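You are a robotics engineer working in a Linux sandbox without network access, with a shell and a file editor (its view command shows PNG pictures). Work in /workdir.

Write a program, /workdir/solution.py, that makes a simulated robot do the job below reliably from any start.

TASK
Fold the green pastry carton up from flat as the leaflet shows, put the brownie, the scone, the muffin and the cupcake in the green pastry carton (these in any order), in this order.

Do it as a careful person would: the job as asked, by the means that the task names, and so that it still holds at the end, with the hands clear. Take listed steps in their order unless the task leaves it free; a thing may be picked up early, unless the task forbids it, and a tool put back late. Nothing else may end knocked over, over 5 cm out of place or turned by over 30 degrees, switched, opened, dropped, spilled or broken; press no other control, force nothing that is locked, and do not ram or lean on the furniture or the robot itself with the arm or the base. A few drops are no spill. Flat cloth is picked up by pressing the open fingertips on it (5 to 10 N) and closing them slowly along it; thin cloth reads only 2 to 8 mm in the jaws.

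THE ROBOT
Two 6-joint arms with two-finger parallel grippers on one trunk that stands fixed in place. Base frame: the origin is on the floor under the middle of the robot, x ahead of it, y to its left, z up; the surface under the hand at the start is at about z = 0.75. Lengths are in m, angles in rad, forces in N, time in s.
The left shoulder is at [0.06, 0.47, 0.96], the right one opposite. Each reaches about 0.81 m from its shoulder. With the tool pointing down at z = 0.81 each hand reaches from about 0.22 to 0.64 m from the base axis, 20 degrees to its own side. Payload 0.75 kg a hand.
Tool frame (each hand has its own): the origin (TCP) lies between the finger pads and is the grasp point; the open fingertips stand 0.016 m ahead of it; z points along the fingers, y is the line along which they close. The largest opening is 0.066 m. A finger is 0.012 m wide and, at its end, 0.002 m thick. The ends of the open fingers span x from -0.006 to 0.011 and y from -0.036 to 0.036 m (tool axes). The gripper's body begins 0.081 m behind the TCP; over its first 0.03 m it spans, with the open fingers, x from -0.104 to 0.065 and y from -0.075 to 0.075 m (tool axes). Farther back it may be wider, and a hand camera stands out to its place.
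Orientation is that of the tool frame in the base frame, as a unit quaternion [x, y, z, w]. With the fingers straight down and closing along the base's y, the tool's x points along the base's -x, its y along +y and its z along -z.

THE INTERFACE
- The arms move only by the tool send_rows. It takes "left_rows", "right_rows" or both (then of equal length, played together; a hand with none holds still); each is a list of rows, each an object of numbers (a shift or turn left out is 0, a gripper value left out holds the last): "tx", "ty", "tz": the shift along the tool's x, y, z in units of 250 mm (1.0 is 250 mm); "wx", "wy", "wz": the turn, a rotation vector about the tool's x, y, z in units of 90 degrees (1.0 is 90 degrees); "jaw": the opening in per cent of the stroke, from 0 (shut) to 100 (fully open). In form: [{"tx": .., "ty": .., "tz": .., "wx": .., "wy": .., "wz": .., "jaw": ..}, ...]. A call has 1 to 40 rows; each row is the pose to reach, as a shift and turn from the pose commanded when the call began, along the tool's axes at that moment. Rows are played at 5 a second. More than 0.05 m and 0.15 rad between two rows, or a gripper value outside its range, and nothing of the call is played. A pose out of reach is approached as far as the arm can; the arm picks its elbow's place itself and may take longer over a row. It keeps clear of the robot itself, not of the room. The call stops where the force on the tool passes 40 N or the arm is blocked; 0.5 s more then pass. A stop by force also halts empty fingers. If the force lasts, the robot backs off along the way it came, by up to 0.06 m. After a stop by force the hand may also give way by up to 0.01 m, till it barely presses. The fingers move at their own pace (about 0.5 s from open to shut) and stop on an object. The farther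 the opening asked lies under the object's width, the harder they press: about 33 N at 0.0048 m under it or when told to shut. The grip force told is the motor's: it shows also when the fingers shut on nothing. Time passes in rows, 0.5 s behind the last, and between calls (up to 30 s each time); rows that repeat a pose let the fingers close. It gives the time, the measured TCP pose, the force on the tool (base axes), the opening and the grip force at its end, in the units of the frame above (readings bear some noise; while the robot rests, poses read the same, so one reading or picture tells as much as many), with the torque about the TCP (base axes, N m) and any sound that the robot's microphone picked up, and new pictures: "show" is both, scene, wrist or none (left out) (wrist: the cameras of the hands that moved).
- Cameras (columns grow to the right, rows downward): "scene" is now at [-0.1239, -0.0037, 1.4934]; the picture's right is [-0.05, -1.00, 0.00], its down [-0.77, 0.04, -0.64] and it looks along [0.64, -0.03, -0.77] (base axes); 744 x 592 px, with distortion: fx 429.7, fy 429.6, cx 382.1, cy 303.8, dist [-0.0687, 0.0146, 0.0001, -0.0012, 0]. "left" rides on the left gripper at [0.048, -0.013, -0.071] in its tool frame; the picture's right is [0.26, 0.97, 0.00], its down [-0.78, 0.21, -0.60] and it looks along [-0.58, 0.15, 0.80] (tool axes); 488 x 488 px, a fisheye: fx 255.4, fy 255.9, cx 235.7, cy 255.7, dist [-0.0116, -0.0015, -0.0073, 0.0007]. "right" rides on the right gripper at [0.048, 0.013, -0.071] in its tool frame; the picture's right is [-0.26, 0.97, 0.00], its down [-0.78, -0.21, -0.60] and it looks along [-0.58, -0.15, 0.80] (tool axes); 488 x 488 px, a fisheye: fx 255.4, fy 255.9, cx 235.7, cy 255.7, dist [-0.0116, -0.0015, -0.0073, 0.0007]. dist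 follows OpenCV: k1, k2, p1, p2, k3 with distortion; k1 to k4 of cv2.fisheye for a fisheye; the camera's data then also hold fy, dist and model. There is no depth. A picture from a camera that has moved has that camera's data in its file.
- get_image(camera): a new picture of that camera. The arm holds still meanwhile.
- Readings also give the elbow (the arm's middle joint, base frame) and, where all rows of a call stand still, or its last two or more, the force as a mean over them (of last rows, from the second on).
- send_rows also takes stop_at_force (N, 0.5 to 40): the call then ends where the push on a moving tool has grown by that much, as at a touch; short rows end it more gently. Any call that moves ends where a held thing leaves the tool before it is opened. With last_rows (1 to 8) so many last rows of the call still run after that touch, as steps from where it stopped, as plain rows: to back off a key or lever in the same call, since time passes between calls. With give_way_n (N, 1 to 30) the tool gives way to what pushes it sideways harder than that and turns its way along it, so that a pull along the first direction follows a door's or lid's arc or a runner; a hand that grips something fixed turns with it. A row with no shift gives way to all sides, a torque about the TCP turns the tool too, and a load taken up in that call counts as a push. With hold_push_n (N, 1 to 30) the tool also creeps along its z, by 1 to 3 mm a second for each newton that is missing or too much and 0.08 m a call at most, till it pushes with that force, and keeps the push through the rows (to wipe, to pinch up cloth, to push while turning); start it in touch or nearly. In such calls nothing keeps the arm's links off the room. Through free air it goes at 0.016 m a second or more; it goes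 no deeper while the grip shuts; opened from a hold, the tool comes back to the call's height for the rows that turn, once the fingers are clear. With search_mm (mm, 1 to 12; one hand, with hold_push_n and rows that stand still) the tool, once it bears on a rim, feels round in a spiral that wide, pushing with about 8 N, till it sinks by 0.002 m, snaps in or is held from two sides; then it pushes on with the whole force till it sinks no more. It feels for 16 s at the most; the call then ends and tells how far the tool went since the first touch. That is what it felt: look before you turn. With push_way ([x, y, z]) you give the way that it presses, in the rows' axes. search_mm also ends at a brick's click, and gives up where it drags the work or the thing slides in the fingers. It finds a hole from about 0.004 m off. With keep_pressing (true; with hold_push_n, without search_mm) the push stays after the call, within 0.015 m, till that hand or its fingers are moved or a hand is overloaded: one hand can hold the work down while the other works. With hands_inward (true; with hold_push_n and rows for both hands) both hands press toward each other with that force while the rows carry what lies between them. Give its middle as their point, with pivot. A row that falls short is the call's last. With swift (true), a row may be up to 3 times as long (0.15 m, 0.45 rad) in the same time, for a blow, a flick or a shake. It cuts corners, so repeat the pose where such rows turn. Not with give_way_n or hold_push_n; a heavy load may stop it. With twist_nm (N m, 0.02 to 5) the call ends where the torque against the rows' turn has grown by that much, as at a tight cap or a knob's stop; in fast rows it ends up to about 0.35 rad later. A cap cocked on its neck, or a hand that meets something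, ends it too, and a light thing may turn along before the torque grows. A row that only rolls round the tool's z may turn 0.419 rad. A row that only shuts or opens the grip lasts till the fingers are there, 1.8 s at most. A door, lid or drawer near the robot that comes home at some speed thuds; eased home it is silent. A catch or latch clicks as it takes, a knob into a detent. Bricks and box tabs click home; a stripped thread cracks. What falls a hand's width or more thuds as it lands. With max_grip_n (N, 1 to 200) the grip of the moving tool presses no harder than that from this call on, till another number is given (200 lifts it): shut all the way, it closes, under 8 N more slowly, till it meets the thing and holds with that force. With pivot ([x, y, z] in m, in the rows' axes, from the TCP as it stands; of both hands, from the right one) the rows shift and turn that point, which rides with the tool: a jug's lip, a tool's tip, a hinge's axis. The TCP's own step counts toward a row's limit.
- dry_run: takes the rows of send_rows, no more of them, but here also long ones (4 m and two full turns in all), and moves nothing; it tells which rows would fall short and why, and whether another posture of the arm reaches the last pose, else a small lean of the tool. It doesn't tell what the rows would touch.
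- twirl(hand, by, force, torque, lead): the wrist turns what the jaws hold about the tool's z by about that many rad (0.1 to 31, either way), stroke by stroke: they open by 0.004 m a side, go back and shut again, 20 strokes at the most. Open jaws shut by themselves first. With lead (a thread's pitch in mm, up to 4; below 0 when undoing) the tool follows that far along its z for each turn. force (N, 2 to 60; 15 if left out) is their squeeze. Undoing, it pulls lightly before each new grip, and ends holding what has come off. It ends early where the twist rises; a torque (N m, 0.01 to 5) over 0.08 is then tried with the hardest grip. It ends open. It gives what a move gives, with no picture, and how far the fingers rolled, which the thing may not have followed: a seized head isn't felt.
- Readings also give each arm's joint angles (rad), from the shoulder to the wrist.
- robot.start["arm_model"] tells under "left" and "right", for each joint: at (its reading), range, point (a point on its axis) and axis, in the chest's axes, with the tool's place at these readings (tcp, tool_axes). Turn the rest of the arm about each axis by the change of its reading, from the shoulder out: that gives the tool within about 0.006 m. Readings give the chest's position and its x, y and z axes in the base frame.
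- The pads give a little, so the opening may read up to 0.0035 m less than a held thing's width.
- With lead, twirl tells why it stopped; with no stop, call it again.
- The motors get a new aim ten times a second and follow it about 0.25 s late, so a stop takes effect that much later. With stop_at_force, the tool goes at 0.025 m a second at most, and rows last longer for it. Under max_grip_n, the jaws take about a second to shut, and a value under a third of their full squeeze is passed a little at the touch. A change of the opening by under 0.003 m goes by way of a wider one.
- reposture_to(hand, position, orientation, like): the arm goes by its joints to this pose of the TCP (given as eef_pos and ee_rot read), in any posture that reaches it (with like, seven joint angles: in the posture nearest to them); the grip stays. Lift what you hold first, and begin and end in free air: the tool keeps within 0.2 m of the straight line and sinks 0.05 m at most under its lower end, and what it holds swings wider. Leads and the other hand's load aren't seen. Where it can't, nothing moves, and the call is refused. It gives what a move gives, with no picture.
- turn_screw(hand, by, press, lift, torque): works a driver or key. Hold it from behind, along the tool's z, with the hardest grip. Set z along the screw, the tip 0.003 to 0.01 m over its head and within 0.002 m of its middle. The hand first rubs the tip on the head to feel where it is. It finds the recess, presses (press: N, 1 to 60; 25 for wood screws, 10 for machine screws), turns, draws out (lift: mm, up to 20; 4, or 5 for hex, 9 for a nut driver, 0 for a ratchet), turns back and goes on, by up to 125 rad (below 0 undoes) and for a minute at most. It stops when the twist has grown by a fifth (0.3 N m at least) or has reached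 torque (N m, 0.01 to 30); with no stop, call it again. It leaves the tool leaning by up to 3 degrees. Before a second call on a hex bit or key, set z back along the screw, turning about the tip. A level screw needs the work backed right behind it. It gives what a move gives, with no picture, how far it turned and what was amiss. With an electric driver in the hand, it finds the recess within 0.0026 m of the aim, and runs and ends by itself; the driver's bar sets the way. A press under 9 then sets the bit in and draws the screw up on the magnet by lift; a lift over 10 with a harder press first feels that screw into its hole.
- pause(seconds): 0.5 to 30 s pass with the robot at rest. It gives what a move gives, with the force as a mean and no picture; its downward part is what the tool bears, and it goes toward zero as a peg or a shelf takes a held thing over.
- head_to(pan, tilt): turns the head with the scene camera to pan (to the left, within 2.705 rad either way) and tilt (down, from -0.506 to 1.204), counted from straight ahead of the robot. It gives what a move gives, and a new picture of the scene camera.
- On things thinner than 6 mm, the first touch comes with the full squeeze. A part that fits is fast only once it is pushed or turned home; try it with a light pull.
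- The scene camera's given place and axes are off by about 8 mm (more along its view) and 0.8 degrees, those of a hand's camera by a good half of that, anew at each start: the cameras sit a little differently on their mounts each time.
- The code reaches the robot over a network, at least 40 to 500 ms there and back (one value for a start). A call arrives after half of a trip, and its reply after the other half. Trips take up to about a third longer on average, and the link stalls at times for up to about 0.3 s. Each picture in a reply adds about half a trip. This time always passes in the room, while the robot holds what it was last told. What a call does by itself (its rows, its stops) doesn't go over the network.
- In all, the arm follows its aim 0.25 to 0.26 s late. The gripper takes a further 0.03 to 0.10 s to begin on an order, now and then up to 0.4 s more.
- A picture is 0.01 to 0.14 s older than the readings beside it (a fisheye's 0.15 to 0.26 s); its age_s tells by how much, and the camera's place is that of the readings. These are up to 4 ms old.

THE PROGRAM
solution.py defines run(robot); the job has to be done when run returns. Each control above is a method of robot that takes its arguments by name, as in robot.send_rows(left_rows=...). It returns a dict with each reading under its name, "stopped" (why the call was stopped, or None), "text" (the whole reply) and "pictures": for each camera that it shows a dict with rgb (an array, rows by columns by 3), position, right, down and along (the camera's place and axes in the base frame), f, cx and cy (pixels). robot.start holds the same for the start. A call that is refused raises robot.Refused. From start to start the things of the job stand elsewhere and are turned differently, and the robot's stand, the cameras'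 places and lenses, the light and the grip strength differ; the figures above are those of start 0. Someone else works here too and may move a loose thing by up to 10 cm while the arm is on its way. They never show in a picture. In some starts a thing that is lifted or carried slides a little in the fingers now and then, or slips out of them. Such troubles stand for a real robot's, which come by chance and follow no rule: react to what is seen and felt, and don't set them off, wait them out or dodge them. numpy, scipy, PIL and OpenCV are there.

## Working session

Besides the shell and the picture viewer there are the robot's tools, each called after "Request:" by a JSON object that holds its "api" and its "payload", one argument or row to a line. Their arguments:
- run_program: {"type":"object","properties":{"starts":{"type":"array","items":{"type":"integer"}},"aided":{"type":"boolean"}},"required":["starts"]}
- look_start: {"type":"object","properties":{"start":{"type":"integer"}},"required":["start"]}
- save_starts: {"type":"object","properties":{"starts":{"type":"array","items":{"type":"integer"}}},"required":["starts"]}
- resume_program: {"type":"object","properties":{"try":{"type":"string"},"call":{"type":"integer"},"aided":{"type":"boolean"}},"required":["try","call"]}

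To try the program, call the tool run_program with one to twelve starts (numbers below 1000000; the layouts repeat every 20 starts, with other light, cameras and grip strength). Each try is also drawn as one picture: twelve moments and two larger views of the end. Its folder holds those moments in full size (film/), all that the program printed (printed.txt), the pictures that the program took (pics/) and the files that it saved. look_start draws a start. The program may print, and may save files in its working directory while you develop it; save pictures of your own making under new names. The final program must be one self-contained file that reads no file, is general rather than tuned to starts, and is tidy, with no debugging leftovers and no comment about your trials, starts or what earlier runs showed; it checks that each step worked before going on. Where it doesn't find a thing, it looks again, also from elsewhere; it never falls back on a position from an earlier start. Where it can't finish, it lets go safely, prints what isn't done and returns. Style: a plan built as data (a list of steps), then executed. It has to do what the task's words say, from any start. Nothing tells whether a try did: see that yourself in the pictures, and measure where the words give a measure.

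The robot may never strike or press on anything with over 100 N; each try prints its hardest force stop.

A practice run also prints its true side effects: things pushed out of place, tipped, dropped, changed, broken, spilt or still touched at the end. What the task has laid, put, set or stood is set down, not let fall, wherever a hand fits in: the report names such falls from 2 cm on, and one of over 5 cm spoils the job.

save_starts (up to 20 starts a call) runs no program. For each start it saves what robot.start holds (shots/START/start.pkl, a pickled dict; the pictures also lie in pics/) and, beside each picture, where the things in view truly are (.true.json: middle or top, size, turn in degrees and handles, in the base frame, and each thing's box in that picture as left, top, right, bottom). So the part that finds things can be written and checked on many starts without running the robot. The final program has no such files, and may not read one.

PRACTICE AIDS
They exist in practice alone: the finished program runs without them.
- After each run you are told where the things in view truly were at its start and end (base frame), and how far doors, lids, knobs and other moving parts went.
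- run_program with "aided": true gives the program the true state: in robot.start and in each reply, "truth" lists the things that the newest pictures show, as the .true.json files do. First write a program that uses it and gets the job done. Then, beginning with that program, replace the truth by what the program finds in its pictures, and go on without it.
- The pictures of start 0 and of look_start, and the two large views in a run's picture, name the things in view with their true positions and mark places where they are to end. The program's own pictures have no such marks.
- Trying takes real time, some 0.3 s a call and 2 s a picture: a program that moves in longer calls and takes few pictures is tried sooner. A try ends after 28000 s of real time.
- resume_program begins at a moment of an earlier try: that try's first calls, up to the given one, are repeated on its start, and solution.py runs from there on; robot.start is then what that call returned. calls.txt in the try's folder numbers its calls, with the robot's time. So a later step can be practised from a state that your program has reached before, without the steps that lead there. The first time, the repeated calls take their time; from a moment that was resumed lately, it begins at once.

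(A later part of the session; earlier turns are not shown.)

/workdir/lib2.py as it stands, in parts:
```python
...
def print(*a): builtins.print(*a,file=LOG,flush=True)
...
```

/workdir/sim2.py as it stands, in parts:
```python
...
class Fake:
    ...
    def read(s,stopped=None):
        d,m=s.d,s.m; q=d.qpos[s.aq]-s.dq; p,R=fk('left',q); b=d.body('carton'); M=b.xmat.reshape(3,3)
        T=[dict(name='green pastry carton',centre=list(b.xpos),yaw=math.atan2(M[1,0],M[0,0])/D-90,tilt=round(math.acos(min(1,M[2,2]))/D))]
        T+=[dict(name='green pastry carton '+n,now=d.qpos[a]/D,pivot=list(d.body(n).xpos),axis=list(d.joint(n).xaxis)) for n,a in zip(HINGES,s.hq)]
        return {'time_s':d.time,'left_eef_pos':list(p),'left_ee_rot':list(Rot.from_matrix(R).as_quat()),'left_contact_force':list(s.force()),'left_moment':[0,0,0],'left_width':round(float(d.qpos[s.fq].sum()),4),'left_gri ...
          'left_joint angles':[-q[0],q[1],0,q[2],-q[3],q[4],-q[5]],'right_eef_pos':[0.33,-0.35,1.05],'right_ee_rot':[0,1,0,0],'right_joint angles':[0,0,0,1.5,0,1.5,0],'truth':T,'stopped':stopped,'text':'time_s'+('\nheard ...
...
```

```bash
cd /workdir; cat src/d_vision.py src/d_wtrack.py
```

```text
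# ------------------------------------------------------------ carton vision

FINGER_ZONES = [np.array([(0, 208), (165, 176), (142, 255), (88, 400), (60, 488), (0, 488)]),
                np.array([(306, 214), (328, 214), (488, 300), (488, 488), (340, 488), (330, 400), (306, 290)])]


class Cues:
    """What a picture tells about the card: how green each pixel is, how like a thin tan line, and how bright."""

    def __init__(self, picture, side=None):
        red, green, blue = np.moveaxis(cv2.GaussianBlur(picture["rgb"].astype(np.float32), (0, 0), 0.6), -1, 0)
        light = (red + green + blue) / 3
        excess = green - (red + blue) / 2
        grey = (np.abs(excess) < 0.1 * light) & (light > 30) & (light < 200)
        excess -= light * (np.median(excess[grey] / light[grey]) if grey.any() else 0)
        self.green = excess / (0.6 * light + 40)
        self.card = np.clip(excess / (0.085 * light + 0.8) - 1.8, -1, 1)
        warmth = cv2.GaussianBlur((red - (green + blue) / 2) / (0.6 * light + 40) + 0.5 * np.log(red + 20), (0, 0), 0.55)
        self.tan = cv2.morphologyEx(warmth, cv2.MORPH_TOPHAT, cv2.getStructuringElement(cv2.MORPH_ELLIPSE, (7, 7)))
        self.light = np.log(light + 12)
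        self.all = np.dstack([self.green, self.tan, self.light, self.card])
        clear = np.ones(light.shape, np.uint8)
        if side:
            zones = [zone if side == "left" else zone * (-1, 1) + (471, 0) for zone in FINGER_ZONES]
            cv2.fillPoly(clear, [np.where(zone == 471, 488, zone).astype(np.int32) for zone in zones], 0)
        self.clear = clear.astype(np.float32)

    def hide_front(self, view, front):
        """Leaves out the table nearer than x = front, where the robot's own stand hides it."""
        line = [(x, y, TABLE) for x, way in ((front, 1), (front - 150, -1)) for y in range(-600, 901, 30)[::way]]
        cv2.fillPoly(self.clear, [np.round(view.project(line)).astype(np.int32)], 0)
        return self

    def hide(self, view, points):
        """Leaves out what lies behind some points."""
        cv2.fillConvexPoly(self.clear, cv2.convexHull(np.round(view.project(points)).astype(np.int32)), 0)

    def seen(self, view, pixels):
        return view.shows(pixels) & (sample(self.clear, pixels) > 0.5)


def outline_points(outline, sides, step):
    """Points along an outline's sides, the outward directions there, and the kinds of side."""
    corners = np.array(outline, float)
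    points, outward, kinds = [], [], []
    for a, b, kind in zip(corners, np.roll(corners, -1, 0), sides):
        length = np.linalg.norm(b - a)
        count = int(length / step + 0.5) if length > 3.9 else 0
        for k in (np.arange(count) + 0.5) / max(count, 1):
            points.append([*a + (b - a) * k, 0])
            outward.append([(b - a)[1] / length, (a - b)[0] / length, 0])
            kinds.append(kind)
    return np.array(points), np.array(outward), np.array(kinds)


def blank_edges():
    """Points on the top face of the flat blank, along its rim and round its slots, with outward directions."""
    quarter = [(103.2, 0), (103.2, 98.5), (102, 98.6), (99, 132), (85.5, 155.5), (68, 155.5), (63.2, 151.5),
               (63.2, 143), (59, 143), (56, 188.3), (45, 188.3), (19, 188.3), (0, 188.3)]
    points, outward, kinds = outline_points(quarter, "ccccccccc-c--", 4)
    points, outward = points[kinds == "c"], outward[kinds == "c"]
    parts = [(points * (su, sv, 1), outward * (su, sv, 1)) for su in (1, -1) for sv in (1, -1)]
    parts += [outline_points(slot, "cccc", 2)[:2] for slot in SLOTS]
    return np.concatenate([p for p, _ in parts]) + UP * CARD, np.concatenate([n for _, n in parts])


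def image_normals(view, points, outward, tangent):
    """Pixels of edge points, and the unit directions across the edges in the picture."""
    pixels = view.project(points)
    along = view.project(points + tangent) - pixels
    across = np.stack([along[..., 1], -along[..., 0]], -1)
    across /= np.linalg.norm(across, axis=-1, keepdims=True) + 1e-9
    lean = ((view.project(points + outward) - pixels) * across).sum(-1)
    return pixels, across * np.where(lean < 0, -1, 1)[..., None], np.abs(lean)


def peak_offsets(scores, offsets):
    """Where each row of scores peaks, with a slight liking for the middle, and how high."""
    rows = np.arange(len(scores))
    best = np.argmax(scores * (1 - 0.3 * np.abs(offsets) / offsets.max()), 1).clip(1, len(offsets) - 2)
    a, b, c = scores[rows, best - 1], scores[rows, best], scores[rows, best + 1]
    fine = np.clip(0.5 * (a - c) / np.minimum(a - 2 * b + c, -1e-6), -1, 1)
    return offsets[best] + fine * (offsets[1] - offsets[0]), b


def settle(residuals, state, start, spread, tolerance, rounds=3):
    """Robust Gauss-Newton steps, with a prior of the given spread about start."""
    stiffness = np.diag(1 / np.asarray(spread, float) ** 2)
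    nudges = np.diag(np.asarray(spread, float) * 1e-4)
    error = residuals(state)
    slopes = np.stack([(residuals(state + nudge) - error) / nudge.sum() for nudge in nudges], 1)
    for _ in range(rounds):
        weight = 1 / (tolerance ** 2 + error ** 2) / 4
        normal = slopes.T @ (slopes * weight[:, None]) + stiffness
        state = state - np.linalg.solve(normal, slopes.T @ (weight * error) + stiffness @ (state - start))
        error = residuals(state)
    return state, error, np.sqrt(np.diag(np.linalg.inv(normal)))


def table_map(view, image, around, half, cell, height=CARD):
    """The image laid on the table about a frame's origin: rows run along u, columns along v."""
    u, v = np.meshgrid(np.arange(-half[0], half[0] + 1, cell), np.arange(-half[1], half[1] + 1, cell), indexing="ij")
    pixels = view.project(around.to_base(np.dstack([u, v, np.full(u.shape, height)])))
    return sample(image, pixels), pixels


def find_blank(view, cues, around, reach, turns):
    """The frame in which the flat blank best covers what is green, and how well it does (up to 1)."""
    cell, half = 4, 224
    card, pixels = table_map(view, cues.card, around, (half + reach[0], half + reach[1]), cell)
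    vote = (card * cues.seen(view, pixels)).astype(np.float32)
    rim = np.array([(103, 98), (99, 132), (85, 155), (59, 155), (56, 188)], float)
    rim = np.concatenate([rim, rim[::-1] * (-1, 1), -rim, rim[::-1] * (1, -1)])
    best = (-1, around)
    for yaw in turns:
        shape = np.zeros((2 * half // cell + 1,) * 2, np.uint8)
        corners = (rim @ turn(UP, yaw)[:2, :2].T + half) / cell
        cv2.fillPoly(shape, [np.round(corners[:, ::-1] * 16).astype(np.int32)], 1, shift=4)
        template = 2 * shape.astype(np.float32) - cv2.dilate(shape, np.ones((9, 9), np.uint8))
        _, score, _, (column, row) = cv2.minMaxLoc(cv2.matchTemplate(vote, template, cv2.TM_CCORR))
        found = around.moved(row * cell - reach[0], column * cell - reach[1], yaw)
        best = max(best, (score / np.abs(template).sum(), found), key=lambda pair: pair[0])
    return best[1], best[0]


def place_camera(view, cues, blank, spread=(30, 0.1), reaches=(14, 10, 6, 4, 2.5, 2)):
    """The view with its camera placed so that the blank's edges fit, and the share of them that do."""
    points, outward = blank_edges()
    points, outward = blank.to_base(points), outward @ blank.axes.T
    shift, fitted = np.zeros(6), 0.0
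    for reach in reaches:
        pixels, across, _ = image_normals(view.shifted(shift), points, outward, np.cross(UP, outward))
        offsets = np.arange(-reach - 1, reach + 1.1, 0.5)
        profile = sample(cues.green, pixels[:, None] + across[:, None] * offsets[:, None])
        found, step = peak_offsets(profile[:, :-4] - profile[:, 4:], offsets[2:-2])
        edges = pixels + across * found[:, None]
        seen = cues.seen(view, edges)
        good = seen & (step > 0.08)
        if good.sum() < 60:
            return view, 0.0
        shift, error, _ = settle(
            lambda x: ((view.shifted(x).project(points[good]) - edges[good]) * across[good]).sum(1),
            shift, np.zeros(6), np.repeat(spread, 3), max(0.4, reach / 5))
        fitted = (np.abs(error) < 1).sum() / max(seen.sum(), 150)
    return view.shifted(shift), fitted


Fit = namedtuple("Fit", "carton angles view share")
Sighting = namedtuple("Sighting", "picture joints place axes")


def sight_blank(view, cues, around):
    """The flat blank near a frame, with the camera placed against it."""
    for reach, turns in ((60, 12), (140, 36)):
        blank = find_blank(view, cues, around, (reach, reach), range(-turns, turns + 1, 3))[0]
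        fit = Fit(blank, None, *place_camera(view, cues, blank))
        if fit.share > 0.5:
            break
    return fit


def fit_arm(arm, sightings, carton):
    """Fits joint offsets, camera mount and the carton's frame to camera poses measured against the carton.

    Where the carton was moved between two pictures, it is given one frame before and one after."""
    def misfit(x, split):
        errors = []
        for index, seen in enumerate(sightings):
            frame = carton.moved(*(x[12:15] if index >= split else x[15:18]))
            view = arm.view(seen.picture, seen.joints, x[:6], x[6:12])
            errors += [(frame.from_base(view.place) - seen.place) / 0.8,
                       spin_of(frame.axes.T @ view.axes @ seen.axes.T) / (0.25 * DEG)]
        return np.concatenate(errors + [x / spread])

    spread = vec(*vec(0.7, 1, 1.2, 2.5, 2.5, 2.5) * DEG, 3, 3, 3, *[0.4 * DEG] * 3, *[60, 60, 20] * 2)
    start = np.concatenate([arm.offsets, arm.mount, np.zeros(6)])
    fit = least_squares(misfit, start, args=(0,), x_scale=spread, max_nfev=12)
    if fit.cost > 8 * len(sightings) + 15:
        fits = [least_squares(misfit, start, args=(split,), x_scale=spread, max_nfev=12)
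                for split in range(1, len(sightings))]
        fit = min([fit] + [other for other in fits if other.cost < fit.cost / 2], key=lambda one: one.cost)
    arm.offsets, arm.mount = fit.x[:6], fit.x[6:12]
    return carton.moved(*fit.x[12:15])


# ------------------------------------------------- following the carton's shape

FLOOR = np.array([(su * WALL_HINGE, sv * OUTER_HINGE, CARD) for su, sv in ((1, 1), (-1, 1), (-1, -1), (1, -1))])
HOLES = np.array([[(*corner, CARD) for corner in slot] for slot in SLOTS])
RIMS = {name: outline_points(panel.outline, panel.sides, 4) for name, panel in PANELS.items()}
LEVEL_SHADE, CUT_SHADE = 70, 255
GLOW = 0.35  # pixels by which blur spreads the green beyond the card


class Sketch:
    """A picture laid on the table about a frame. Drawings of the carton in that frame are scored against it."""

    def __init__(self, view, cues, frame, cell=1.25, half=(140, 220)):
        self.cell, self.half, self.camera = cell, vec(*half), frame.from_base(view.place)
        values, pixels = table_map(view, cues.all, frame, half, cell, 0)
        seen = cv2.erode(cues.seen(view, pixels).astype(np.float32), np.ones((3, 3)))
        self.green = values[..., 3] * seen
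        self.tan = (np.clip(cv2.dilate(values[..., 1], np.ones((2, 2))) / 0.25, 0, 1) - 0.4) * seen
        slope = cv2.magnitude(*np.gradient(np.ascontiguousarray(values[..., 2])))
        self.step = (np.clip(slope / 0.09, 0, 1) - 0.4) * seen

    def place(self, points):
        """Column and row of points."""
        rise = self.camera[2] / np.maximum(self.camera[2] - points[..., 2:], 20)
        return ((self.camera[:2] + (points[..., :2] - self.camera[:2]) * rise + self.half) / self.cell)[..., ::-1]

    def faces(self, points, directions):
        """The cosine between directions and the way from points to the camera."""
        sight = self.camera - points
        return (sight * directions).sum(-1) / np.linalg.norm(sight, axis=-1)

    @staticmethod
    def shade(origin, axes):
        high = (origin + 20 * axes[..., 1])[..., 2] > 30
        return (LEVEL_SHADE + 110 * (1 - np.abs(axes[..., 2, 2])) + 50 * high).astype(int)

    def drawings(self, angles, size=None):
        """For each set of hinge angles: each panel in the shade of its slope, with the cut edges that show."""
        def fixed(points):
            return np.round(self.place(points) * 16).astype(np.int32)

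        poses, parts = panel_poses(angles), {}
        for name, panel in PANELS.items():
            origin, axes = poses[name]
            corners = origin[:, None] + np.array(panel.outline) @ axes[..., :2].transpose(0, 2, 1)
            outward = np.cross(np.roll(corners, -1, 1) - corners, axes[:, None, :, 2])
            cuts = (self.faces(corners, outward) > 0.45 * np.linalg.norm(outward, axis=-1)) & (np.array(list(panel.sides)) == "c")
            parts[name] = fixed(corners), self.shade(origin, axes).tolist(), cuts, self.faces(origin, axes[..., 2]) > 0
        ground = np.zeros(self.green.shape, np.uint8)
        cv2.fillConvexPoly(ground, fixed(FLOOR), LEVEL_SHADE, shift=4)
        cv2.fillPoly(ground, list(fixed(HOLES + np.sign(np.mean(HOLES, 1, keepdims=True) - HOLES) * 0.5)), 0, shift=4)
        for k in range(len(poses[None][0])):
            def depth(name):
                kind = name[0]
                if kind in ("wall", "outer"):
                    return (kind == "wall") if parts[name][3][k] else 3 + 3 * (kind == "outer")
                return {"ear": 2, "top": 5, "inner": 7 if kind == "inner" and parts["outer", name[1]][3][k] else 4}[kind]

            drawing = ground.copy()
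            for name in sorted(PANELS, key=depth):
                corners, shade, cuts, _ = parts[name]
                cv2.fillConvexPoly(drawing, corners[k], shade[k], shift=4)
                for side in np.flatnonzero(cuts[k]):
                    cv2.polylines(drawing, [corners[k, [side, (side + 1) % len(cuts[k])]]], False, CUT_SHADE, shift=4)
            yield drawing

    def scores(self, sets, shifts):
        """How well each set of hinge angles fits, with the carton moved by each of the shifts (in cells)."""
        evidence = np.stack([self.green, 5 * self.tan, 1.5 * self.step]).astype(np.float32)
        evidence = np.stack([np.roll(evidence, -np.asarray(shift), (1, 2)).ravel() for shift in shifts], 1)
        scores = []
        for part in np.array_split(sets, len(sets) // 24 + 1):
            masks = [(drawing > 0, drawing == CUT_SHADE,
                      cv2.morphologyEx(drawing, cv2.MORPH_GRADIENT, np.ones((2, 2), np.uint8)) > 40)
                     for drawing in self.drawings(part)]
            scores.append(np.array(masks).reshape(len(part), -1).astype(np.float32) @ evidence)
        return np.concatenate(scores)


def locate(view, cues, frame, shapes, reach, turns):
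    """The frame near a given one in which the carton, in any of some shapes, best covers what is green."""
    cell, half = 2.5, vec(160, 240)
    likely = np.mean([drawing > 0 for drawing in Sketch(view, cues, frame, cell, half).drawings(shapes)], 0)
    near = cv2.dilate((likely > 0).astype(np.uint8), np.ones((11, 11), np.uint8))
    template = ((2 * likely - 1) ** 3 * near).astype(np.float32)
    best = (-np.inf, frame)
    for yaw in turns:
        around = frame.moved(yaw=yaw)
        fit = cv2.matchTemplate(Sketch(view, cues, around, cell, half + reach).green, template, cv2.TM_CCORR)
        _, score, _, (column, row) = cv2.minMaxLoc(fit)
        best = max(best, (score, around.moved(row * cell - reach, column * cell - reach)), key=lambda pair: pair[0])
    return best[1]


def variants(angles, changes):
    """Sets of hinge angles with every combination of the values that changes gives for some hinges."""
    grid = np.meshgrid(*changes.values(), indexing="ij")
    sets = np.tile(angles, (grid[0].size, 1))
    for name, values in zip(changes, grid):
        if name[0] == "crease":
            share = np.interp(values.ravel(), (50, 75), (0, 0.52))
            sets[:, HINGE["top", name[1]]], sets[:, HINGE["inner", name[1]]] = values.ravel() * [share, 1 - share]
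        else:
            sets[:, HINGE[name]] = values.ravel()
    return sets


def search_hinges(view, cues, frame, angles, known, searches, shifts=((0, 0),)):
    """Tries the hinges of each search through their values, with a slight liking for the known angles."""
    sketch, shift = Sketch(view, cues, frame, 1.6), 0
    for changes in searches:
        sets = np.concatenate([[angles], variants(angles, changes)])
        scores = sketch.scores(sets, shifts) - np.abs(sets - known).sum(1, keepdims=True)
        best, shift = np.unravel_index(np.argmax(scores), scores.shape)
        angles = sets[best]
    return frame.moved(*np.multiply(shifts[shift], sketch.cell)), angles


def rim_points(angles):
    """Points along the rims of all panels and slots, with the outward direction and the card's normal at each."""
    poses, parts = panel_poses(angles), []
    for name, (points, outward, _) in RIMS.items():
        origin, axes = poses[name][0][0], poses[name][1][0]
        parts.append((origin + points @ axes.T, outward @ axes.T, axes[:, 2] + 0 * points))
    for slot in SLOTS:
        points, outward, _ = outline_points(slot, "pppp", 3)
        parts.append((points + UP * CARD, outward, UP + 0 * points))
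    return [np.concatenate(column) for column in zip(*parts)]


def fit_edges(view, cues, frame, angles, reaches, height=0.8, lean=0.2, hinge=5):
    """Puts the carton's edges on those of the picture, and tells the share of them that then fit.

    The last three numbers are how far the camera's height, its lean and the hinges may be off."""
    def unpack(x):
        return view.shifted(vec(0, 0, *x[3:6], 0)), frame.moved(*x[:3]), x[6:]

    state = start = np.concatenate([np.zeros(6), angles])
    spread = vec(20, 20, 8, height, lean * DEG, lean * DEG, *np.broadcast_to(hinge, len(angles)))
    fitted = 0.0
    for reach in reaches:
        camera, carton, hinges = unpack(state)
        points, outward, normal = rim_points(hinges)
        sketch, poses = Sketch(camera, cues, carton), panel_poses(hinges)
        drawing = next(sketch.drawings(hinges))
        own, cut = np.full(len(points), LEVEL_SHADE), np.zeros(len(points), bool)
        on_panels = sum(len(kinds) for _, _, kinds in RIMS.values())
        own[:on_panels] = np.concatenate([sketch.shade(*poses[name]).repeat(len(RIMS[name][2])) for name in PANELS])
        cut[:on_panels] = np.concatenate([kinds == "c" for _, _, kinds in RIMS.values()])
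        spot = sketch.place(points)
        away = sketch.place(points + outward) - spot
        along = sketch.place(points + np.cross(normal, outward)) - spot
        along /= np.linalg.norm(along, axis=1, keepdims=True) + 1e-9
        away -= along * (away * along).sum(1, keepdims=True)
        away /= np.linalg.norm(away, axis=1, keepdims=True) + 1e-9
        inside, before, on, after, outside = (
            drawing[tuple(np.clip(np.round(spot + away * k)[:, ::-1], 0, vec(*drawing.shape) - 1).astype(int).T)].astype(int)
            for k in (-2.2, -0.7, 0, 0.7, np.where(np.arange(len(spot)) < on_panels, 2.2, 1.4)[:, None]))
        cut &= (np.max([before, on, after], 0) == CUT_SHADE) & (sketch.faces(points, outward) > 0.45)
        plain = (inside == own) & (np.max([before, on, after, outside], 0) < CUT_SHADE)
        rim, fold = plain & (outside == 0), plain & (outside > 0) & (np.abs(outside - own) > 40)
        face = np.sign(((sketch.place(points + normal) - spot) * away).sum(1)) * rim * CARD / 2
        face[on_panels:] = 0

        def pixels_at(x):
            camera, carton, hinges = unpack(x)
            points, _, normal = rim_points(hinges)
            return camera.project(carton.to_base(points + normal * face[:, None]))

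        across = image_normals(camera, carton.to_base(points), outward @ carton.axes.T,
                               np.cross(normal, outward) @ carton.axes.T)[1]
        pixels, offsets = pixels_at(state), np.arange(-reach - 1, reach + 1.1, 0.5)
        green, tan, light, _ = np.moveaxis(sample(cues.all, pixels[:, None] + across[:, None] * offsets[:, None]), -1, 0)
        fades = (green[:, :-4] - green[:, 4:]) / 0.08
        flutes = tan[:, 2:-2] / 0.1 + 0.6 * np.pad(fades, ((0, 0), (2, 0)))[:, :-2] * (outside == 0)[:, None]
        strength = np.select([cut[:, None], rim[:, None]], [flutes, fades], np.abs(light[:, :-4] - light[:, 4:]) / 0.12)
        found, peak = peak_offsets(strength, offsets[2:-2])
        edges = pixels + across * (found - GLOW * rim)[:, None]
        seen = (cut | rim | fold) & cues.seen(camera, edges) & cues.seen(camera, pixels)
        good = seen & (peak > 1)
        if good.sum() < 40:
            return Fit(frame, angles, view, 0.0)
        trust = np.where(fold, 0.4, 1)[good]
        state, error, _ = settle(lambda x: ((pixels_at(x) - edges) * across).sum(1)[good] * trust,
                                 state, start, spread, max(0.45, reach / 5))
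        fitted = (np.abs(error[~fold[good]]) < 1.2).sum() / max((seen & ~fold).sum(), 100)
    camera, carton, hinges = unpack(state)
    return Fit(carton, hinges, camera, fitted)


def follow_carton(view, cues, frame, known, side, flat, far=False):
    """The carton's frame and hinge angles after a stroke at one side of it, and how well they fit.

    The walls named in flat have not been touched yet."""
    su, sv = side
    loose = np.full(len(known), 4.0)
    if sv:
        main = {("outer", sv): np.arange(0, 93, 5), ("crease", sv): np.arange(0, 186, 7.5)}
        loose[[HINGE["outer", sv], HINGE["inner", sv]]] = 30
        others = [{("wall", wall): np.arange(40, 104, 2.5)} for wall in (BACK, FRONT)]
        others += [{("outer", sv): np.arange(0, 93, 2)}, {("crease", sv): np.arange(0, 186, 3)}]
    elif ("wall", su) in flat:
        main, others = {("wall", su): [0]}, []
    else:
        main = {("wall", su): np.arange(0, 104, 2)}
        loose[HINGE["wall", su]] = 40
        others = [{("wall", su): np.arange(0, 31, 2.5), ("ear", su, end): np.arange(0, 34, 3)}
                  for end in (LEFT, RIGHT) if known[HINGE["wall", su]] < 15] + [main]
    others += [{name: np.arange(-45, 91 if sv else 45, 3)} for name in PANELS
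               if name[0] == "ear" and (name[1] == su or name[2] == sv)]
    shapes = known + loose * np.random.default_rng(0).uniform(-0.25, 1, (24, len(known)))
    reach, turn_by, slide = (140, 45, 28) if far else (50, 15, 12)
    frame = locate(view, cues, frame, shapes, reach, range(-turn_by, turn_by + 1, 3))
    frame = locate(view, cues, frame, shapes, 15, np.arange(-3, 3.1, 1.5))
    angles = known
    if sv:
        walls = {("wall", wall): np.arange(62, 99, 4) for wall in (BACK, FRONT)}
        frame, angles = search_hinges(view, cues, frame, known, known, [walls], [(k, 0) for k in range(-8, 9)])
    shifts = [(k * su + j * sv, k * sv + j * su) for k in range(-slide, slide + 1) for j in (-2, 0, 2)]
    frame, angles = search_hinges(view, cues, frame, angles, known, [main], shifts)
    angles = search_hinges(view, cues, frame, angles, known, others)[1]
    spread = [0.1 if name in flat else 0.5 if sv and name[0] != "wall" and name[-1] != sv else 5 for name in PANELS]
    frame, angles = fit_edges(view, cues, frame, angles, (6, 4, 3), hinge=spread)[:2]
    angles = search_hinges(view, cues, frame, angles, known, others)[1]
    return fit_edges(view, cues, frame, angles, (4, 3, 2), hinge=spread)


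def sight_folding(view, cues, frame, known, side, flat):
    """Follows the carton. Where that fits badly, searches farther off, and with the long walls leaning otherwise."""
    fits = [follow_carton(view, cues, frame, known, side, flat)]
    leanings = variants(fits[0].angles, {("wall", wall): (70, 86) for wall in (BACK, FRONT)})
    for shape in [known, *leanings] if side[1] else [known]:
        if fits[-1].share < 0.55:
            fits.append(follow_carton(view, cues, frame, shape, side, flat, far=True))
    return max(fits, key=lambda fit: fit.share)


def sight_finished(view, cues, around, height=10, lean=3):
    """The finished carton near a frame, with the camera placed against it."""
    fits = []
    for reach, turns in ((15, 3), (50, 12), (140, 39)):
        frame = locate(view, cues, around, [FINISHED], reach, range(-turns, turns + 1, 3))
        frame = locate(view, cues, frame, [FINISHED], 5, np.arange(-3, 3.1, 1.5))
        fits.append(fit_edges(view, cues, frame, FINISHED, (10, 8, 6, 4, 3, 2), height, lean, hinge=1.5))
        if fits[-1].share > 0.55:
            break
    return fits[int(np.argmax([fit.share - 0.1 * index for index, fit in enumerate(fits)]))]
```

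```bash
cd /workdir; cat src/d_xpastry.py src/e_room.py; cat build.sh src/x3.py; cat src/dev.py
```

```text
# ---------------------------------------------------------------- pastries

PLATTER_FLOOR = 4.0


@dataclass
class Pastry:
    """Its coloured crown as rings of (height, radius), the ranges of its red and blue tint, and how it is held:
    the heights of the fingertips and of the middle of the hold above its foot."""

    name: str
    crown: tuple
    red: tuple
    blue: tuple
    tips: float
    middle: float
    square: bool = False
    frame: Frame = None
    foot: float = PLATTER_FLOOR

    @property
    def height(self):
        return self.crown[-1][0]

    @property
    def dark(self):
        return self.red[0] < 0.1

    @property
    def inside(self):
        return self.foot == CARD

    @property
    def ground(self):
        """A frame under it with the base's axes."""
        return Frame(self.frame.x, self.frame.y)

    def points(self):
        """Points round its crown, above the middle of its foot."""
        azimuths = range(45, 360, 90) if self.square else range(0, 360, 20)
        return np.array([radius * heading(azimuth) + UP * z for z, radius in self.crown for azimuth in azimuths])

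    def hull(self):
        return np.array([24 * heading(azimuth) + UP * z for z in (0, self.height - 6) for azimuth in range(0, 360, 30)])

    def grasp(self, yaw, lean, gap=None, lift=0.0):
        """The way of a hand that holds it, leaning toward its camera's side."""
        axes = turn(UP, yaw) @ turn(EY, -lean) @ DOWN
        return Way(UP * (self.foot + self.middle + lift) + axes[:, 2] * (self.middle - self.tips) / cos(lean), axes, gap)


PASTRIES = (
    Pastry("cupcake", ((33, 19.5), (42, 17), (51, 5)), (0.2, 0.6), (0.03, 0.35), 16, 28),
    Pastry("muffin", ((27, 20.5), (31, 22), (38, 17), (45, 6)), (0.06, 0.42), (-0.19, 0.04), 17, 29),
    Pastry("scone", ((17, 22), (26, 20), (32, 10)), (0.12, 0.45), (-0.55, -0.14), 9, 17),
    Pastry("brownie", ((4, 27.5), (26, 27.5)), (0.04, 0.26), (-0.12, 0.045), 8, 15, square=True),
)


def tints(view, cues, around):
    """How red and how blue each pixel is against the grey of the table near a frame, and how bright."""
    levels = np.log(cv2.GaussianBlur(view.rgb.astype(np.float32), (0, 0), 0.8) + 15)
    image = np.dstack([levels[..., 0] - levels[..., 1], levels[..., 2] - levels[..., 1], levels[..., 1]])
    values, pixels = table_map(view, image, Frame(around.x, around.y), (110, 400), 5, 0)
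    grey = values[cues.seen(view, pixels) & (np.abs(values[..., 0]) < 0.14) & (values[..., 2] < 5.45)]
    return image - np.float32([*np.median(grey[:, :2], 0), 0]) if len(grey) > 50 else image


Spot = namedtuple("Spot", "frame score red")


def spot(view, cues, image, pastry, around, reach, allowed=None):
    """Where near a frame the pastry's outline best encloses its colour, how well (up to 1), and how red it is."""
    level = pastry.foot + pastry.crown[1][0]
    for cell, span, turns in ((2.5, np.broadcast_to(reach, 2), (0, 30, 60)), (1.0, (8, 8), range(0, 90, 4))):
        half, grid = 45 if cell < 2 else 55, Frame(around.x, around.y)
        values, pixels = table_map(view, image, grid, (half + span[0], half + span[1]), cell, level)
        red, blue, light = np.moveaxis(values, -1, 0)
        vote = np.clip(np.min([red - pastry.red[0], pastry.red[1] - red, blue - pastry.blue[0], pastry.blue[1] - blue],
                              0) / 0.025, -1, 1)
        if pastry.dark:
            vote = np.where(light > 4.95, -1, np.where(red > -0.08, np.maximum(vote, -0.3), vote))
        vote = np.where(cues.seen(view, pixels), vote, -0.3).astype(np.float32)
        camera, best = grid.from_base(view.place), None
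        for yaw in turns if pastry.square else (0,):
            points = pastry.points() @ turn(UP, yaw).T + UP * pastry.foot
            flat = camera[:2] + (points[:, :2] - camera[:2]) * (camera[2] - level) / (camera[2] - points[:, 2:])
            inside = np.zeros((int(2 * half / cell) + 1,) * 2, np.uint8)
            cv2.fillConvexPoly(inside, cv2.convexHull(np.int32((flat[:, ::-1] + half) / cell * 16)), 1, shift=4)
            ring = cv2.dilate(inside, np.ones((3, 3), np.uint8), iterations=round(5 / cell)) - inside
            template = np.float32(inside / inside.sum() - ring / ring.sum()) / 2
            scores = cv2.GaussianBlur(cv2.matchTemplate(vote, template, cv2.TM_CCORR), (0, 0), 1.2 / cell)
            if allowed and cell > 2:
                x, y = np.mgrid[:scores.shape[0], :scores.shape[1]] * cell
                scores[~allowed(grid.x + x - span[0], grid.y + y - span[1])] = -1
            _, score, _, (column, row) = cv2.minMaxLoc(scores)
            if best is None or score > best.score:
                under = red[row:row + len(inside), column:column + len(inside)][inside > 0]
                best = Spot(grid.moved(row * cell - span[0], column * cell - span[1], yaw), score, np.percentile(under, 70))
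        around = best.frame
    return best


def spot_all(view, cues, pastries, room):
    """The four pastries in a picture of the whole table. Of the two dark ones, the muffin is the rounder and redder."""
    middle = Frame(room.back - 100, room.left - 520)
    image, found = tints(view, cues, middle), {}

    def clear_of(others):
        return lambda x, y: np.all([np.hypot(x - other.frame.x, y - other.frame.y) > 32 for other in others] + [x > 0], 0)

    for pastry in sorted(pastries, key=lambda one: one.dark):
        found[pastry.name] = spot(view, cues, image, pastry, middle, (150, 520), clear_of(found.values()))
    first, second = [pastry for pastry in pastries if pastry.dark]
    swapped = {one.name: spot(view, cues, image, one, found[other.name].frame, 15)
               for one, other in ((first, second), (second, first))}

    def merit(spots):
        return spots["muffin"].score + spots["brownie"].score + 2 * (spots["muffin"].red - spots["brownie"].red)

    return {**found, **swapped} if merit(swapped) > merit(found) else found

# ---------------------------------------------------------------- the table

def finger_points(gap, sign):
    """Points on the back of a finger and on its pad, from between the fingertips."""
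    back = [(a * (5 + 0.3 * h), sign * (gap / 2 + 2 + 0.42 * h), -h) for h in (0, 12, 20, 28, 34, 40, 46, 54, 70)
            for a in (1, 0, -1)]
    return np.array(back + [(a * (6 + 0.3 * h), sign * gap / 2, -h) for h in (0, 55) for a in (1, -1)])


def hand_points(gap):
    """Points round the fingers, the gripper's body, its camera and the wrist."""
    points = [*finger_points(gap, 1), *finger_points(gap, -1)]
    for box in (((-22, 18), (-75, 0, 75), (-97, -121)), ((40, 62), (-35, -12, 12, 35), (-71,)), ((62,), (-35, 35), (-101,)),
                ((-107, -75), (-25, 0, 25), (-95, -146)), ((-50, 50), (-50, 50), (-216,))):
        points += itertools.product(*box)
    return np.array(points)


def hull(way):
    return way.place + hand_points(STROKE if way.gap is None else way.gap) @ way.axes.T


def arm_margins(wrists, pointing):
    """For wrists at places about the shoulder, about how far they are from the arm's full stretch, from the
    shoulder's lowest pitch, and from a straight wrist, which has lost a freedom."""
    span, level = np.linalg.norm(wrists, axis=1), np.linalg.norm(wrists[:, :2], axis=1)
    rise = np.arctan2(wrists[:, 2], level)
    pitch, slope = (np.arccos(np.clip((near ** 2 + span ** 2 - far ** 2) / (2 * near * span), -1, 1)) + sign * rise
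                    for near, far, sign in ((UPPER_ARM, FOREARM, 1), (FOREARM, UPPER_ARM, -1)))
    bend = np.arccos(np.cos(slope) * (wrists[:, :2] @ pointing[:2]) / level - np.sin(slope) * pointing[2])
    return [597 - span, ((pitch + KINK) / DEG - 24) * 3, (bend / DEG - 13) * 3]


@dataclass
class Room:
    """The free part of the dark work strip: its back edge (x) and the nearest things on either side (y).

    near is how much nearer to the robot the hand reads than it is."""

    back: float
    left: float
    right: float
    near: float = 0.0

    DEPTH = 270

    def slack(self, frame, ways, shifts, card=(), side="left"):
        """For each shift of the frame, by how much hand and card keep clear of everything and within reach."""
        dx, dy = np.atleast_2d(shifts).T
        x, y, z = (frame.to_base(np.concatenate([hull(way) for way in ways] + list(card))) - UP * TABLE).T
        margins = [self.left - 4 - y.max() - dy]
        if z.min() < 76:
            margins += [self.back + 16 - x[z < 76].max() - dx,
                        (y + np.interp(z, (14, 20, 60, 76), (0, 15, 15, 200))).min() + dy - self.right]
        if len(card):
            margins.append(min(frame.x - 70, x[z < 8].min() + 30) + dx - (self.back - self.DEPTH))
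        for way in ways:
            tip, axes = frame.to_base(way.place), frame.axes @ way.axes
            wrist = tip - axes[:, 2] * (HAND + TIP[2]) - shoulder(side)
            wrist = np.stack([wrist[0] + dx, wrist[1] + dy, wrist[2] + 0 * dx], 1)
            margins += arm_margins(wrist, axes[:, 2])
            if way.place[2] < 100:
                margins.append(tip[0] + dx - stand_off(axes) - 25 * max(0, axes[0, 2]) - self.near)
            if way.place[2] < 20:
                margins.append(tip[0] + dx - abs(axes[0, 1]) * way.gap / 2 - 14 - (self.back - self.DEPTH))
        return np.min(margins, 0)

    def best_shift(self, frame, ways, enough, card=(), side="left"):
        """The shortest shift of the frame that gives enough slack, or else the most, and that slack."""
        shifts = np.mgrid[-160:161:4, -300:301:4].reshape(2, -1).T
        slack = self.slack(frame, ways, shifts, card, side)
        best = np.argmax(np.minimum(slack, enough) - 0.02 * np.linalg.norm(shifts, axis=1))
        return shifts[best], slack[best]

    def fit_in(self, frame, way, side="left"):
        """A way through free air, shifted as little as it needs to be clear and within reach."""
        shift = self.best_shift(frame, [way], 12, side=side)[0]
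        return way._replace(place=way.place + vec(*shift, 0) @ frame.axes)


def find_room(view, cues, blank):
    """Measures the free part of the strip about the blank, in a picture of the scene camera."""
    cell, half = 4, (280, 520)
    values, _ = table_map(view, cues.all, Frame(blank.x, blank.y), half, cell, 0)
    plain, light = np.abs(values[..., 0]) < 0.14, values[..., 2]
    row, column = half[0] // cell, half[1] // cell
    level = np.median(light[row - 10:row + 10, column - 20:column + 20])
    dark = (plain & (light < level - 0.15))[:, column - 110:column + 60].mean(1)
    drop = [dark[k - 3:k].mean() - dark[k:k + 3].mean() for k in range(row + 12, len(dark) - 3)]
    edge = row + 12 + int(np.argmax(drop))
    band = slice(max(0, edge - 48), edge - 3)
    strip = np.percentile(light[band][plain[band]], 25)
    things = cv2.morphologyEx((plain & (light > (strip + level) / 2 + 0.2))[band].astype(np.uint8), cv2.MORPH_OPEN,
                              np.ones((3, 3), np.uint8)).any(0)
    things[[0, -1]] = True
    left = column + int(np.argmax(things[column:]))
    right = column - int(np.argmax(things[column::-1]))
    return Room(blank.x + (edge - 0.5 - row) * cell, blank.y + (left - 0.5 - column) * cell,
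                blank.y + (right + 0.5 - column) * cell)

cd /workdir/src; sh ../b.sh $(ls [a-p]_*.py) dev.py "$@"
def run(robot): dev_run(robot, PLAN)


# ---- development aids
import builtins, pickle, time, traceback, os
np.set_printoptions(suppress=True, linewidth=200, precision=1)
LOG = open('log.txt', 'w'); FINE = open('fine.txt', 'w')
def log(*a): builtins.print(*a, file=LOG, flush=True); fine(*a)
def fine(*a): builtins.print(*a, file=FINE, flush=True)
def things(r): return {x['name'].replace('green pastry ', ''): x for x in (r.get('truth') or [])}
def true_name(key):
    fb = {1: 'back', -1: 'front'}; lr = {1: 'left', -1: 'right'}
    if key[0] == 'wall': return 'carton %s wall' % fb[key[1]]
    if key[0] == 'ear': return 'carton %s %s ear' % (lr[key[2]], fb[key[1]])
    return 'carton %s %s' % (lr[key[1]], {'outer': 'outer wall', 'top': 'wall top', 'inner': 'inner wall'}[key[0]])
def true_frame(T):
    c = T.get('carton')
    if c is None: return None
    P, Q = [vec(0, 0)], [np.array(c['centre'][:2]) * 1e3]; yaws = [wrap(c['yaw'] + 90, 180)]
    for key, p in ((('wall', 1), (61, 0)), (('wall', -1), (-61, 0)), (('outer', 1), (0, 100.8)), (('outer', -1), (0, -100.8))):
        t = T.get(true_name(key))
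        if t: P.append(vec(*p)); Q.append(np.array(t['pivot'][:2]) * 1e3); yaws.append(wrap(atan2(t['axis'][1], t['axis'][0]) + 90 * (key[0] == 'wall'), 180))
    P, Q = np.array(P), np.array(Q)
    f = least_squares(lambda x: np.r_[((P @ turn(UP, x[2])[:2, :2].T + x[:2] - Q) / 0.3).ravel(), (np.array(yaws[:2]) - x[2]) / 0.3], [*Q[0], yaws[0]])
    return Frame(*f.x)
def show_angles(a):
    g = lambda *k: '/'.join('?' if a.get(x) is None else '%.0f' % a[x] for x in k)
    return 'W %s L e%s o%s R e%s o%s' % (g(('wall', 1), ('wall', -1)), *[s for sv in (1, -1) for s in (g(('ear', 1, sv), ('ear', -1, sv)), g(('outer', sv), ('top', sv), ('inner', sv)))])
class Spy:
    """wraps the robot: counts calls, logs"""
    def __init__(s, robot):
        s.robot = robot; s.start = robot.start; s.Refused = robot.Refused; s.calls = 0; s.last = robot.start; s.truth = things(robot.start); s.fresh = s.truth; s.t0 = time.time(); s.job = None; s.map = None
    def angles(s, T=None):
        T = s.fresh if T is None else T
        return {k: T[true_name(k)]['now'] for k in PANELS if true_name(k) in T}
    def frame(s):
        f = true_frame(s.fresh)
        if f is None or s.map is None: return f
        t0, c0 = s.map
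        return Frame(*c0.to_base(t0.from_base(f.origin))[:2], f.yaw + c0.yaw - t0.yaw)
    def __getattr__(s, name):
        def call(**k):
            s.calls += 1
            try: r = getattr(s.robot, name)(**k)
            except s.Refused as e: log('REFUSED', name, str(e)[:300]); raise
            if 'time_s' in r: s.last = r
            s.fresh = things(r); s.truth.update(s.fresh)
            extra = [l for l in r['text'].split('\n') if not (l.startswith(('left_', 'right_', 'time_s', 'chest', 'head', 'truth', 'stops so far')) or 'joints allow' in l)]
            if extra: (log if 'heard' in str(extra) or 'reach' in str(extra) else fine)('  TEXT #%d' % s.calls, [e[:160] for e in extra])
            j = s.job
            side = 'right' if 'right_rows' in k else 'left'
            if j and j.carton and name == 'send_rows':
                arm = j.arms[side]; old = arm.reply; arm.reply = r
                p, R = arm.pose(j.carton); w = arm.width; f = s.frame()
                d = '' if f is None else 'c%.0f,%.0f,%.0f' % (*j.carton.from_base(f.origin)[:2], f.yaw - j.carton.yaw)
                fine('   #%d n%d t%.0f' % (s.calls, len(k[side + '_rows']), r['time_s']), p - R[:, 1] * w / 2, p + R[:, 1] * w / 2, 'w%.1f g%.0f F%s' % (w, r[side + '_gripper_force'], ','.join('%.0f' % x for x in arm.force)), show_angles(s.angles()), d)
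                arm.reply = old
            return r
        return call
def brief(stroke):
    if isinstance(stroke, Lever): return 'Lever(%.0f,%.0f az%.0f gap%.0f a%.0f r%.0f f%s p%.0f)' % (*stroke.hinge, stroke.azimuth, stroke.gap, stroke.angle, stroke.roll_to, stroke.fold_to and round(stroke.fold_to), stroke.pitch)
    if hasattr(stroke, 'target'): return '%s(%.0f,%.0f,%.0f %s)' % (type(stroke).__name__, stroke.target.x, stroke.target.y, stroke.target.yaw, getattr(stroke, 'su', ''))
    return type(stroke).__name__
_perform = Job.perform
def perform(job, stroke):
    log(' #%d t%.0f' % (job.robot.calls, job.robot.last['time_s']), brief(stroke), 'slack %.0f' % job.slack(stroke))
    job.last_stroke = brief(stroke)
    return _perform(job, stroke)
_init = Halt.__init__
def halt_init(self, *a): _init(self, *a); log('  HALT', str(a[0])[:60])
Halt.__init__ = halt_init
Job.perform = perform
def save_state(job, tag, **more):
    spy = job.robot
    state = dict(calls=spy.calls, carton=(job.carton.x, job.carton.y, job.carton.yaw), angles=dict(job.angles), room=(job.room.back, job.room.left, job.room.right, job.room.near), head=job.head, head_shift=job.head_shift, pastries={n: (p.frame and (p.frame.x, p.frame.y, p.frame.yaw), p.foot) for n, p in job.pastries.items()},
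                 arms={k: {n: getattr(a, n) for n in ('offsets', 'tip', 'mount', 'bias', 'drift', 'aim', 'jaw', 'command', 'shift', 'calibrated')} for k, a in job.arms.items()},
                 map=spy.map and [(f.x, f.y, f.yaw) for f in spy.map], truth=spy.fresh, known=dict(spy.truth), stroke=getattr(job, 'last_stroke', None), **more)
    pickle.dump(state, open('%s_%04d.pkl' % (tag, spy.calls), 'wb'))
_glance = Job.glance
def glance(job, su, sv, height):
    spy = job.robot; before = dict(carton=(job.carton.x, job.carton.y, job.carton.yaw), angles=dict(job.angles))
    fit = _glance(job, su, sv, height)
    f, true, seen = spy.frame(), spy.angles(), dict(zip(PANELS, fit.angles))
    note = 'fit%.2f' % fit.share
    if f is not None:
        d = fit.carton.from_base(f.origin)
        if np.abs(d).max() > 2: note += ' OFF%.0f,%.0f' % (d[0], d[1])
    for k, a in true.items():
        if k[0] in ('wall', 'outer') and abs(a - seen[k]) > 4 or k[0] == 'ear' and abs(a - seen[k]) > 8 and a < 85: note += ' %s%s=%.0f' % (k[0][0].upper(), ''.join('%+d' % i for i in k[1:]), a)
        if k[0] == 'inner' and ('top', k[1]) in true and abs(crease_of(true, k[1]) - crease_of(seen, k[1])) > 11: note += ' C%+d=%.0f' % (k[1], crease_of(true, k[1]))
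    log('    at %.0f,%.0f,%.0f' % (fit.carton.x, fit.carton.y, fit.carton.yaw), show_angles(seen), note)
    old = job.carton, job.angles; job.carton, job.angles = fit.carton, seen
    save_state(job, 'look', picture=job.arm.reply['pictures']['left'], joints=job.arm.joints, side=(su, sv), before=before, **(dict(true_carton=(f.x, f.y, f.yaw), true_angles={**seen, **true}) if f else {}))
    job.carton, job.angles = old
    return fit
Job.glance = glance
def true_rel(job, name):
    T = job.robot.truth; f = true_frame(T)
    if f is None or name not in T: return ''
    t = T[name]; return 'true%s %s foot%.0f tilt%s' % ('' if name in job.robot.fresh else '?', f.from_base(np.array(t['centre']) * 1e3)[:2].round(), t['foot_top_z'][0] * 1e3 - TABLE, t.get('tilt'))
def spied(owner, name, note, tag=None):
    inner = getattr(owner, name) if owner else globals()[name]
    def outer(*a, **k):
        try: r = inner(*a, **k)
        except Halt: r = 'HALT'; raise
        finally:
            job = JOBS[0]
            try:
                log(' #%d t%.0f' % (job.robot.calls, job.robot.last['time_s']), name, note(job, locals().get('r'), *a))
                if tag and len(a) > 1 and isinstance(a[1], Arm): save_state(job, tag, picture=a[1].reply['pictures'][a[1].side], joints=a[1].joints, hand=a[1].side, name=getattr(a[2], 'name', None), width=a[1].width)
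                elif tag: save_state(job, tag)
            except Exception: log(traceback.format_exc())
        return r
    setattr(owner, name, outer) if owner else globals().update({name: outer})
JOBS = []
def rel(job, p): return '%s %s %s' % (p.name, p.frame and job.carton.from_base(p.frame.origin)[:2].round(), true_rel(job, p.name))
def one_dec(r): return round(r, 1) if isinstance(r, float) else r
spied(Job, 'find_close', lambda j, r, _, arm, p: '%s %s %s' % (arm.side, one_dec(r), rel(j, p)), 'close')
spied(Job, 'find_carton_past', lambda j, r, _, arm, p: '%s w%.1f g%.1f' % (one_dec(r), arm.width, arm.squeeze), 'past')
spied(Job, 'find_pastries', lambda j, r, _: '%s carton %.0f,%.0f,%.0f ' % (r, j.carton.x, j.carton.y, j.carton.yaw) + '; '.join(rel(j, p) for p in j.pastries.values()), 'scene')
spied(Job, 'calibrate', lambda j, r, _, arm, *a: '%s %s %s at %s' % (arm.side, arm.offsets / DEG, arm.mount[:3], r and vec(r.x, r.y, r.yaw)))
spied(None, 'take', lambda j, r, arm, p, yaw, lean, lift: '%s %s yaw%.0f lean%d w%.1f g%.1f' % (r or '', arm.side, yaw, lean, arm.width, arm.squeeze))
spied(None, 'set_down', lambda j, r, arm, p, yaw, lean: '%s yaw%.0f at %s' % (r, yaw, j.carton.from_base(p.frame.origin)[:2]))
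for name_ in ('sight_blank', 'sight_finished'):
    def wrap_(inner):
        def outer(*a):
            fit = inner(*a); fine('   sight %.2f' % fit.share); SHARES.append(round(fit.share * 100)); return fit
        return outer
    globals()[name_] = wrap_(globals()[name_])
SHARES = []
def dev_run(robot, steps, job=None):
    spy = job.robot if job else Spy(robot)
    job = spy.job = job or Job(spy); JOBS.append(job)
    for step in steps:
        log('==', step.text, '#%d t%.0f real %.0f' % (spy.calls, spy.last['time_s'], time.time() - spy.t0))
        try: step.carry_out(job)
        except (Unfinished, Halt) as e: log('FAILED', repr(e)); break
        except Exception: log(traceback.format_exc()); break
        if SHARES: log('  shares', *SHARES); SHARES.clear()
        if isinstance(step, Survey):
            f = true_frame(spy.fresh)
            if f: spy.map = (f, job.carton)
            log('  cal', job.arm.offsets / DEG, job.arm.mount[:3], 'carton %.1f %.1f %.1f' % (job.carton.x, job.carton.y, job.carton.yaw), f and 'true %.1f %.1f %.1f' % (f.x, f.y, f.yaw), 'room %.0f %.0f %.0f %.0f' % (job.room.back, job.room.left, job.room.right, job.room.near))
    log('end #%d t%.0f real %.0f' % (spy.calls, spy.last['time_s'], time.time() - spy.t0))
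def resumed(robot):
    import base64
    s = pickle.loads(base64.b64decode(STATE)); spy = Spy(robot); spy.calls = s['calls']; job = spy.job = Job(spy)
    spy.truth.update(s['known']); spy.fresh = s['truth']
    spy.map = s['map'] and tuple(Frame(*f) for f in s['map'])
    job.carton, job.angles, job.room, job.viewed = Frame(*s['carton']), s['angles'], Room(*s['room']), s.get('side')
    job.flat = {k for k in job.flat if job.angles[k] < 5}
    job.head, job.head_shift, job.arm.calibrated = s.get('head', (0.0, 0.7)), s.get('head_shift', vec(12, 23, 0, 0, 0, 0)), True
    for n, (f, foot) in s.get('pastries', {}).items(): job.pastries[n].frame, job.pastries[n].foot = f and Frame(*f), foot
    for k, a in s['arms'].items():
        for n, v in a.items(): setattr(job.arms[k], n, v)
    return job
def go_on(robot, steps): dev_run(robot, steps, resumed(robot))
```

```bash
cd /workdir/src; cat [a-p]_*.py > /tmp/f.py; wc /tmp/f.py; python3 -m pyflakes /tmp/f.py 2>&1 | head; awk 'length>120{print FILENAME":"FNR": "length}' [a-p]_*.py; grep -n "end_roll" *.py; python3 - <<'E'
import ast,re,collections
s=open('/tmp/f.py').read(); t=ast.parse(s)
words=collections.Counter(re.findall(r'[A-Za-z_]\w*',s))
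for n in ast.walk(t):
    if isinstance(n,(ast.FunctionDef,ast.ClassDef)) and words[n.name]<2: print('unused',n.name)
    if isinstance(n,ast.FunctionDef):
        loads={x.id for x in ast.walk(n) if isinstance(x,ast.Name) and isinstance(x.ctx,ast.Load)}
        for x in ast.walk(n):
            if isinstance(x,ast.Name) and isinstance(x.ctx,ast.Store) and x.id not in loads and x.id!='_': print('unused local',n.name,x.id)
        for a in n.args.args:
            if a.arg not in loads and a.arg!='self': print('unused arg',n.name,a.arg)
for n in ast.walk(t):
    if isinstance(n,ast.Name) and isinstance(n.ctx,ast.Store) and words[n.id]<2: print('once',n.id)
    if isinstance(n,ast.Attribute) and isinstance(n.ctx,ast.Store) and words[n.attr]<2: print('once attr',n.attr)
E
cat ../b.sh; cat ../ed.py
```

```text
  2324  13870 110213 /tmp/f.py
python3.13: No module named pyflakes
a_core.py:182: 121
d_vision.py:19: 121
d_wtrack.py:48: 130
d_wtrack.py:58: 121
d_wtrack.py:158: 125
d_wtrack.py:174: 121
d_xpastry.py:50: 121
d_xpastry.py:100: 124
d_xpastry.py:111: 122
e_room.py:14: 124
f_strokes.py:124: 126
f_xpack.py:31: 126
f_xpack.py:83: 122
g_job.py:63: 121
g_job.py:445: 125
g_job.py:466: 123
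f_strokes.py:100:    end_roll: float = None
f_strokes.py:204:            if self.end_roll:
f_strokes.py:205:                roll = min(roll, np.interp(a, (90, 130), (self.roll_to, self.end_roll)))
unused arg drawings size
unused local find_carton_past axes
unused arg prepare job
unused arg strokes angles
unused arg strokes tries
unused arg strokes tries
unused arg strokes tries
unused arg done tries
unused arg strokes tries
once attr __doc__
cd /workdir/src && cat "$@" > ../solution.py && cd .. && python3 -c "import ast;ast.parse(open('solution.py').read())"
def edit(f,*pairs):
    f='/workdir/src/'+f; s=open(f).read()
    for a,b in pairs:
        assert a in s,a
        s=s.replace(a,b,1)
    open(f,'w').write(s)
```

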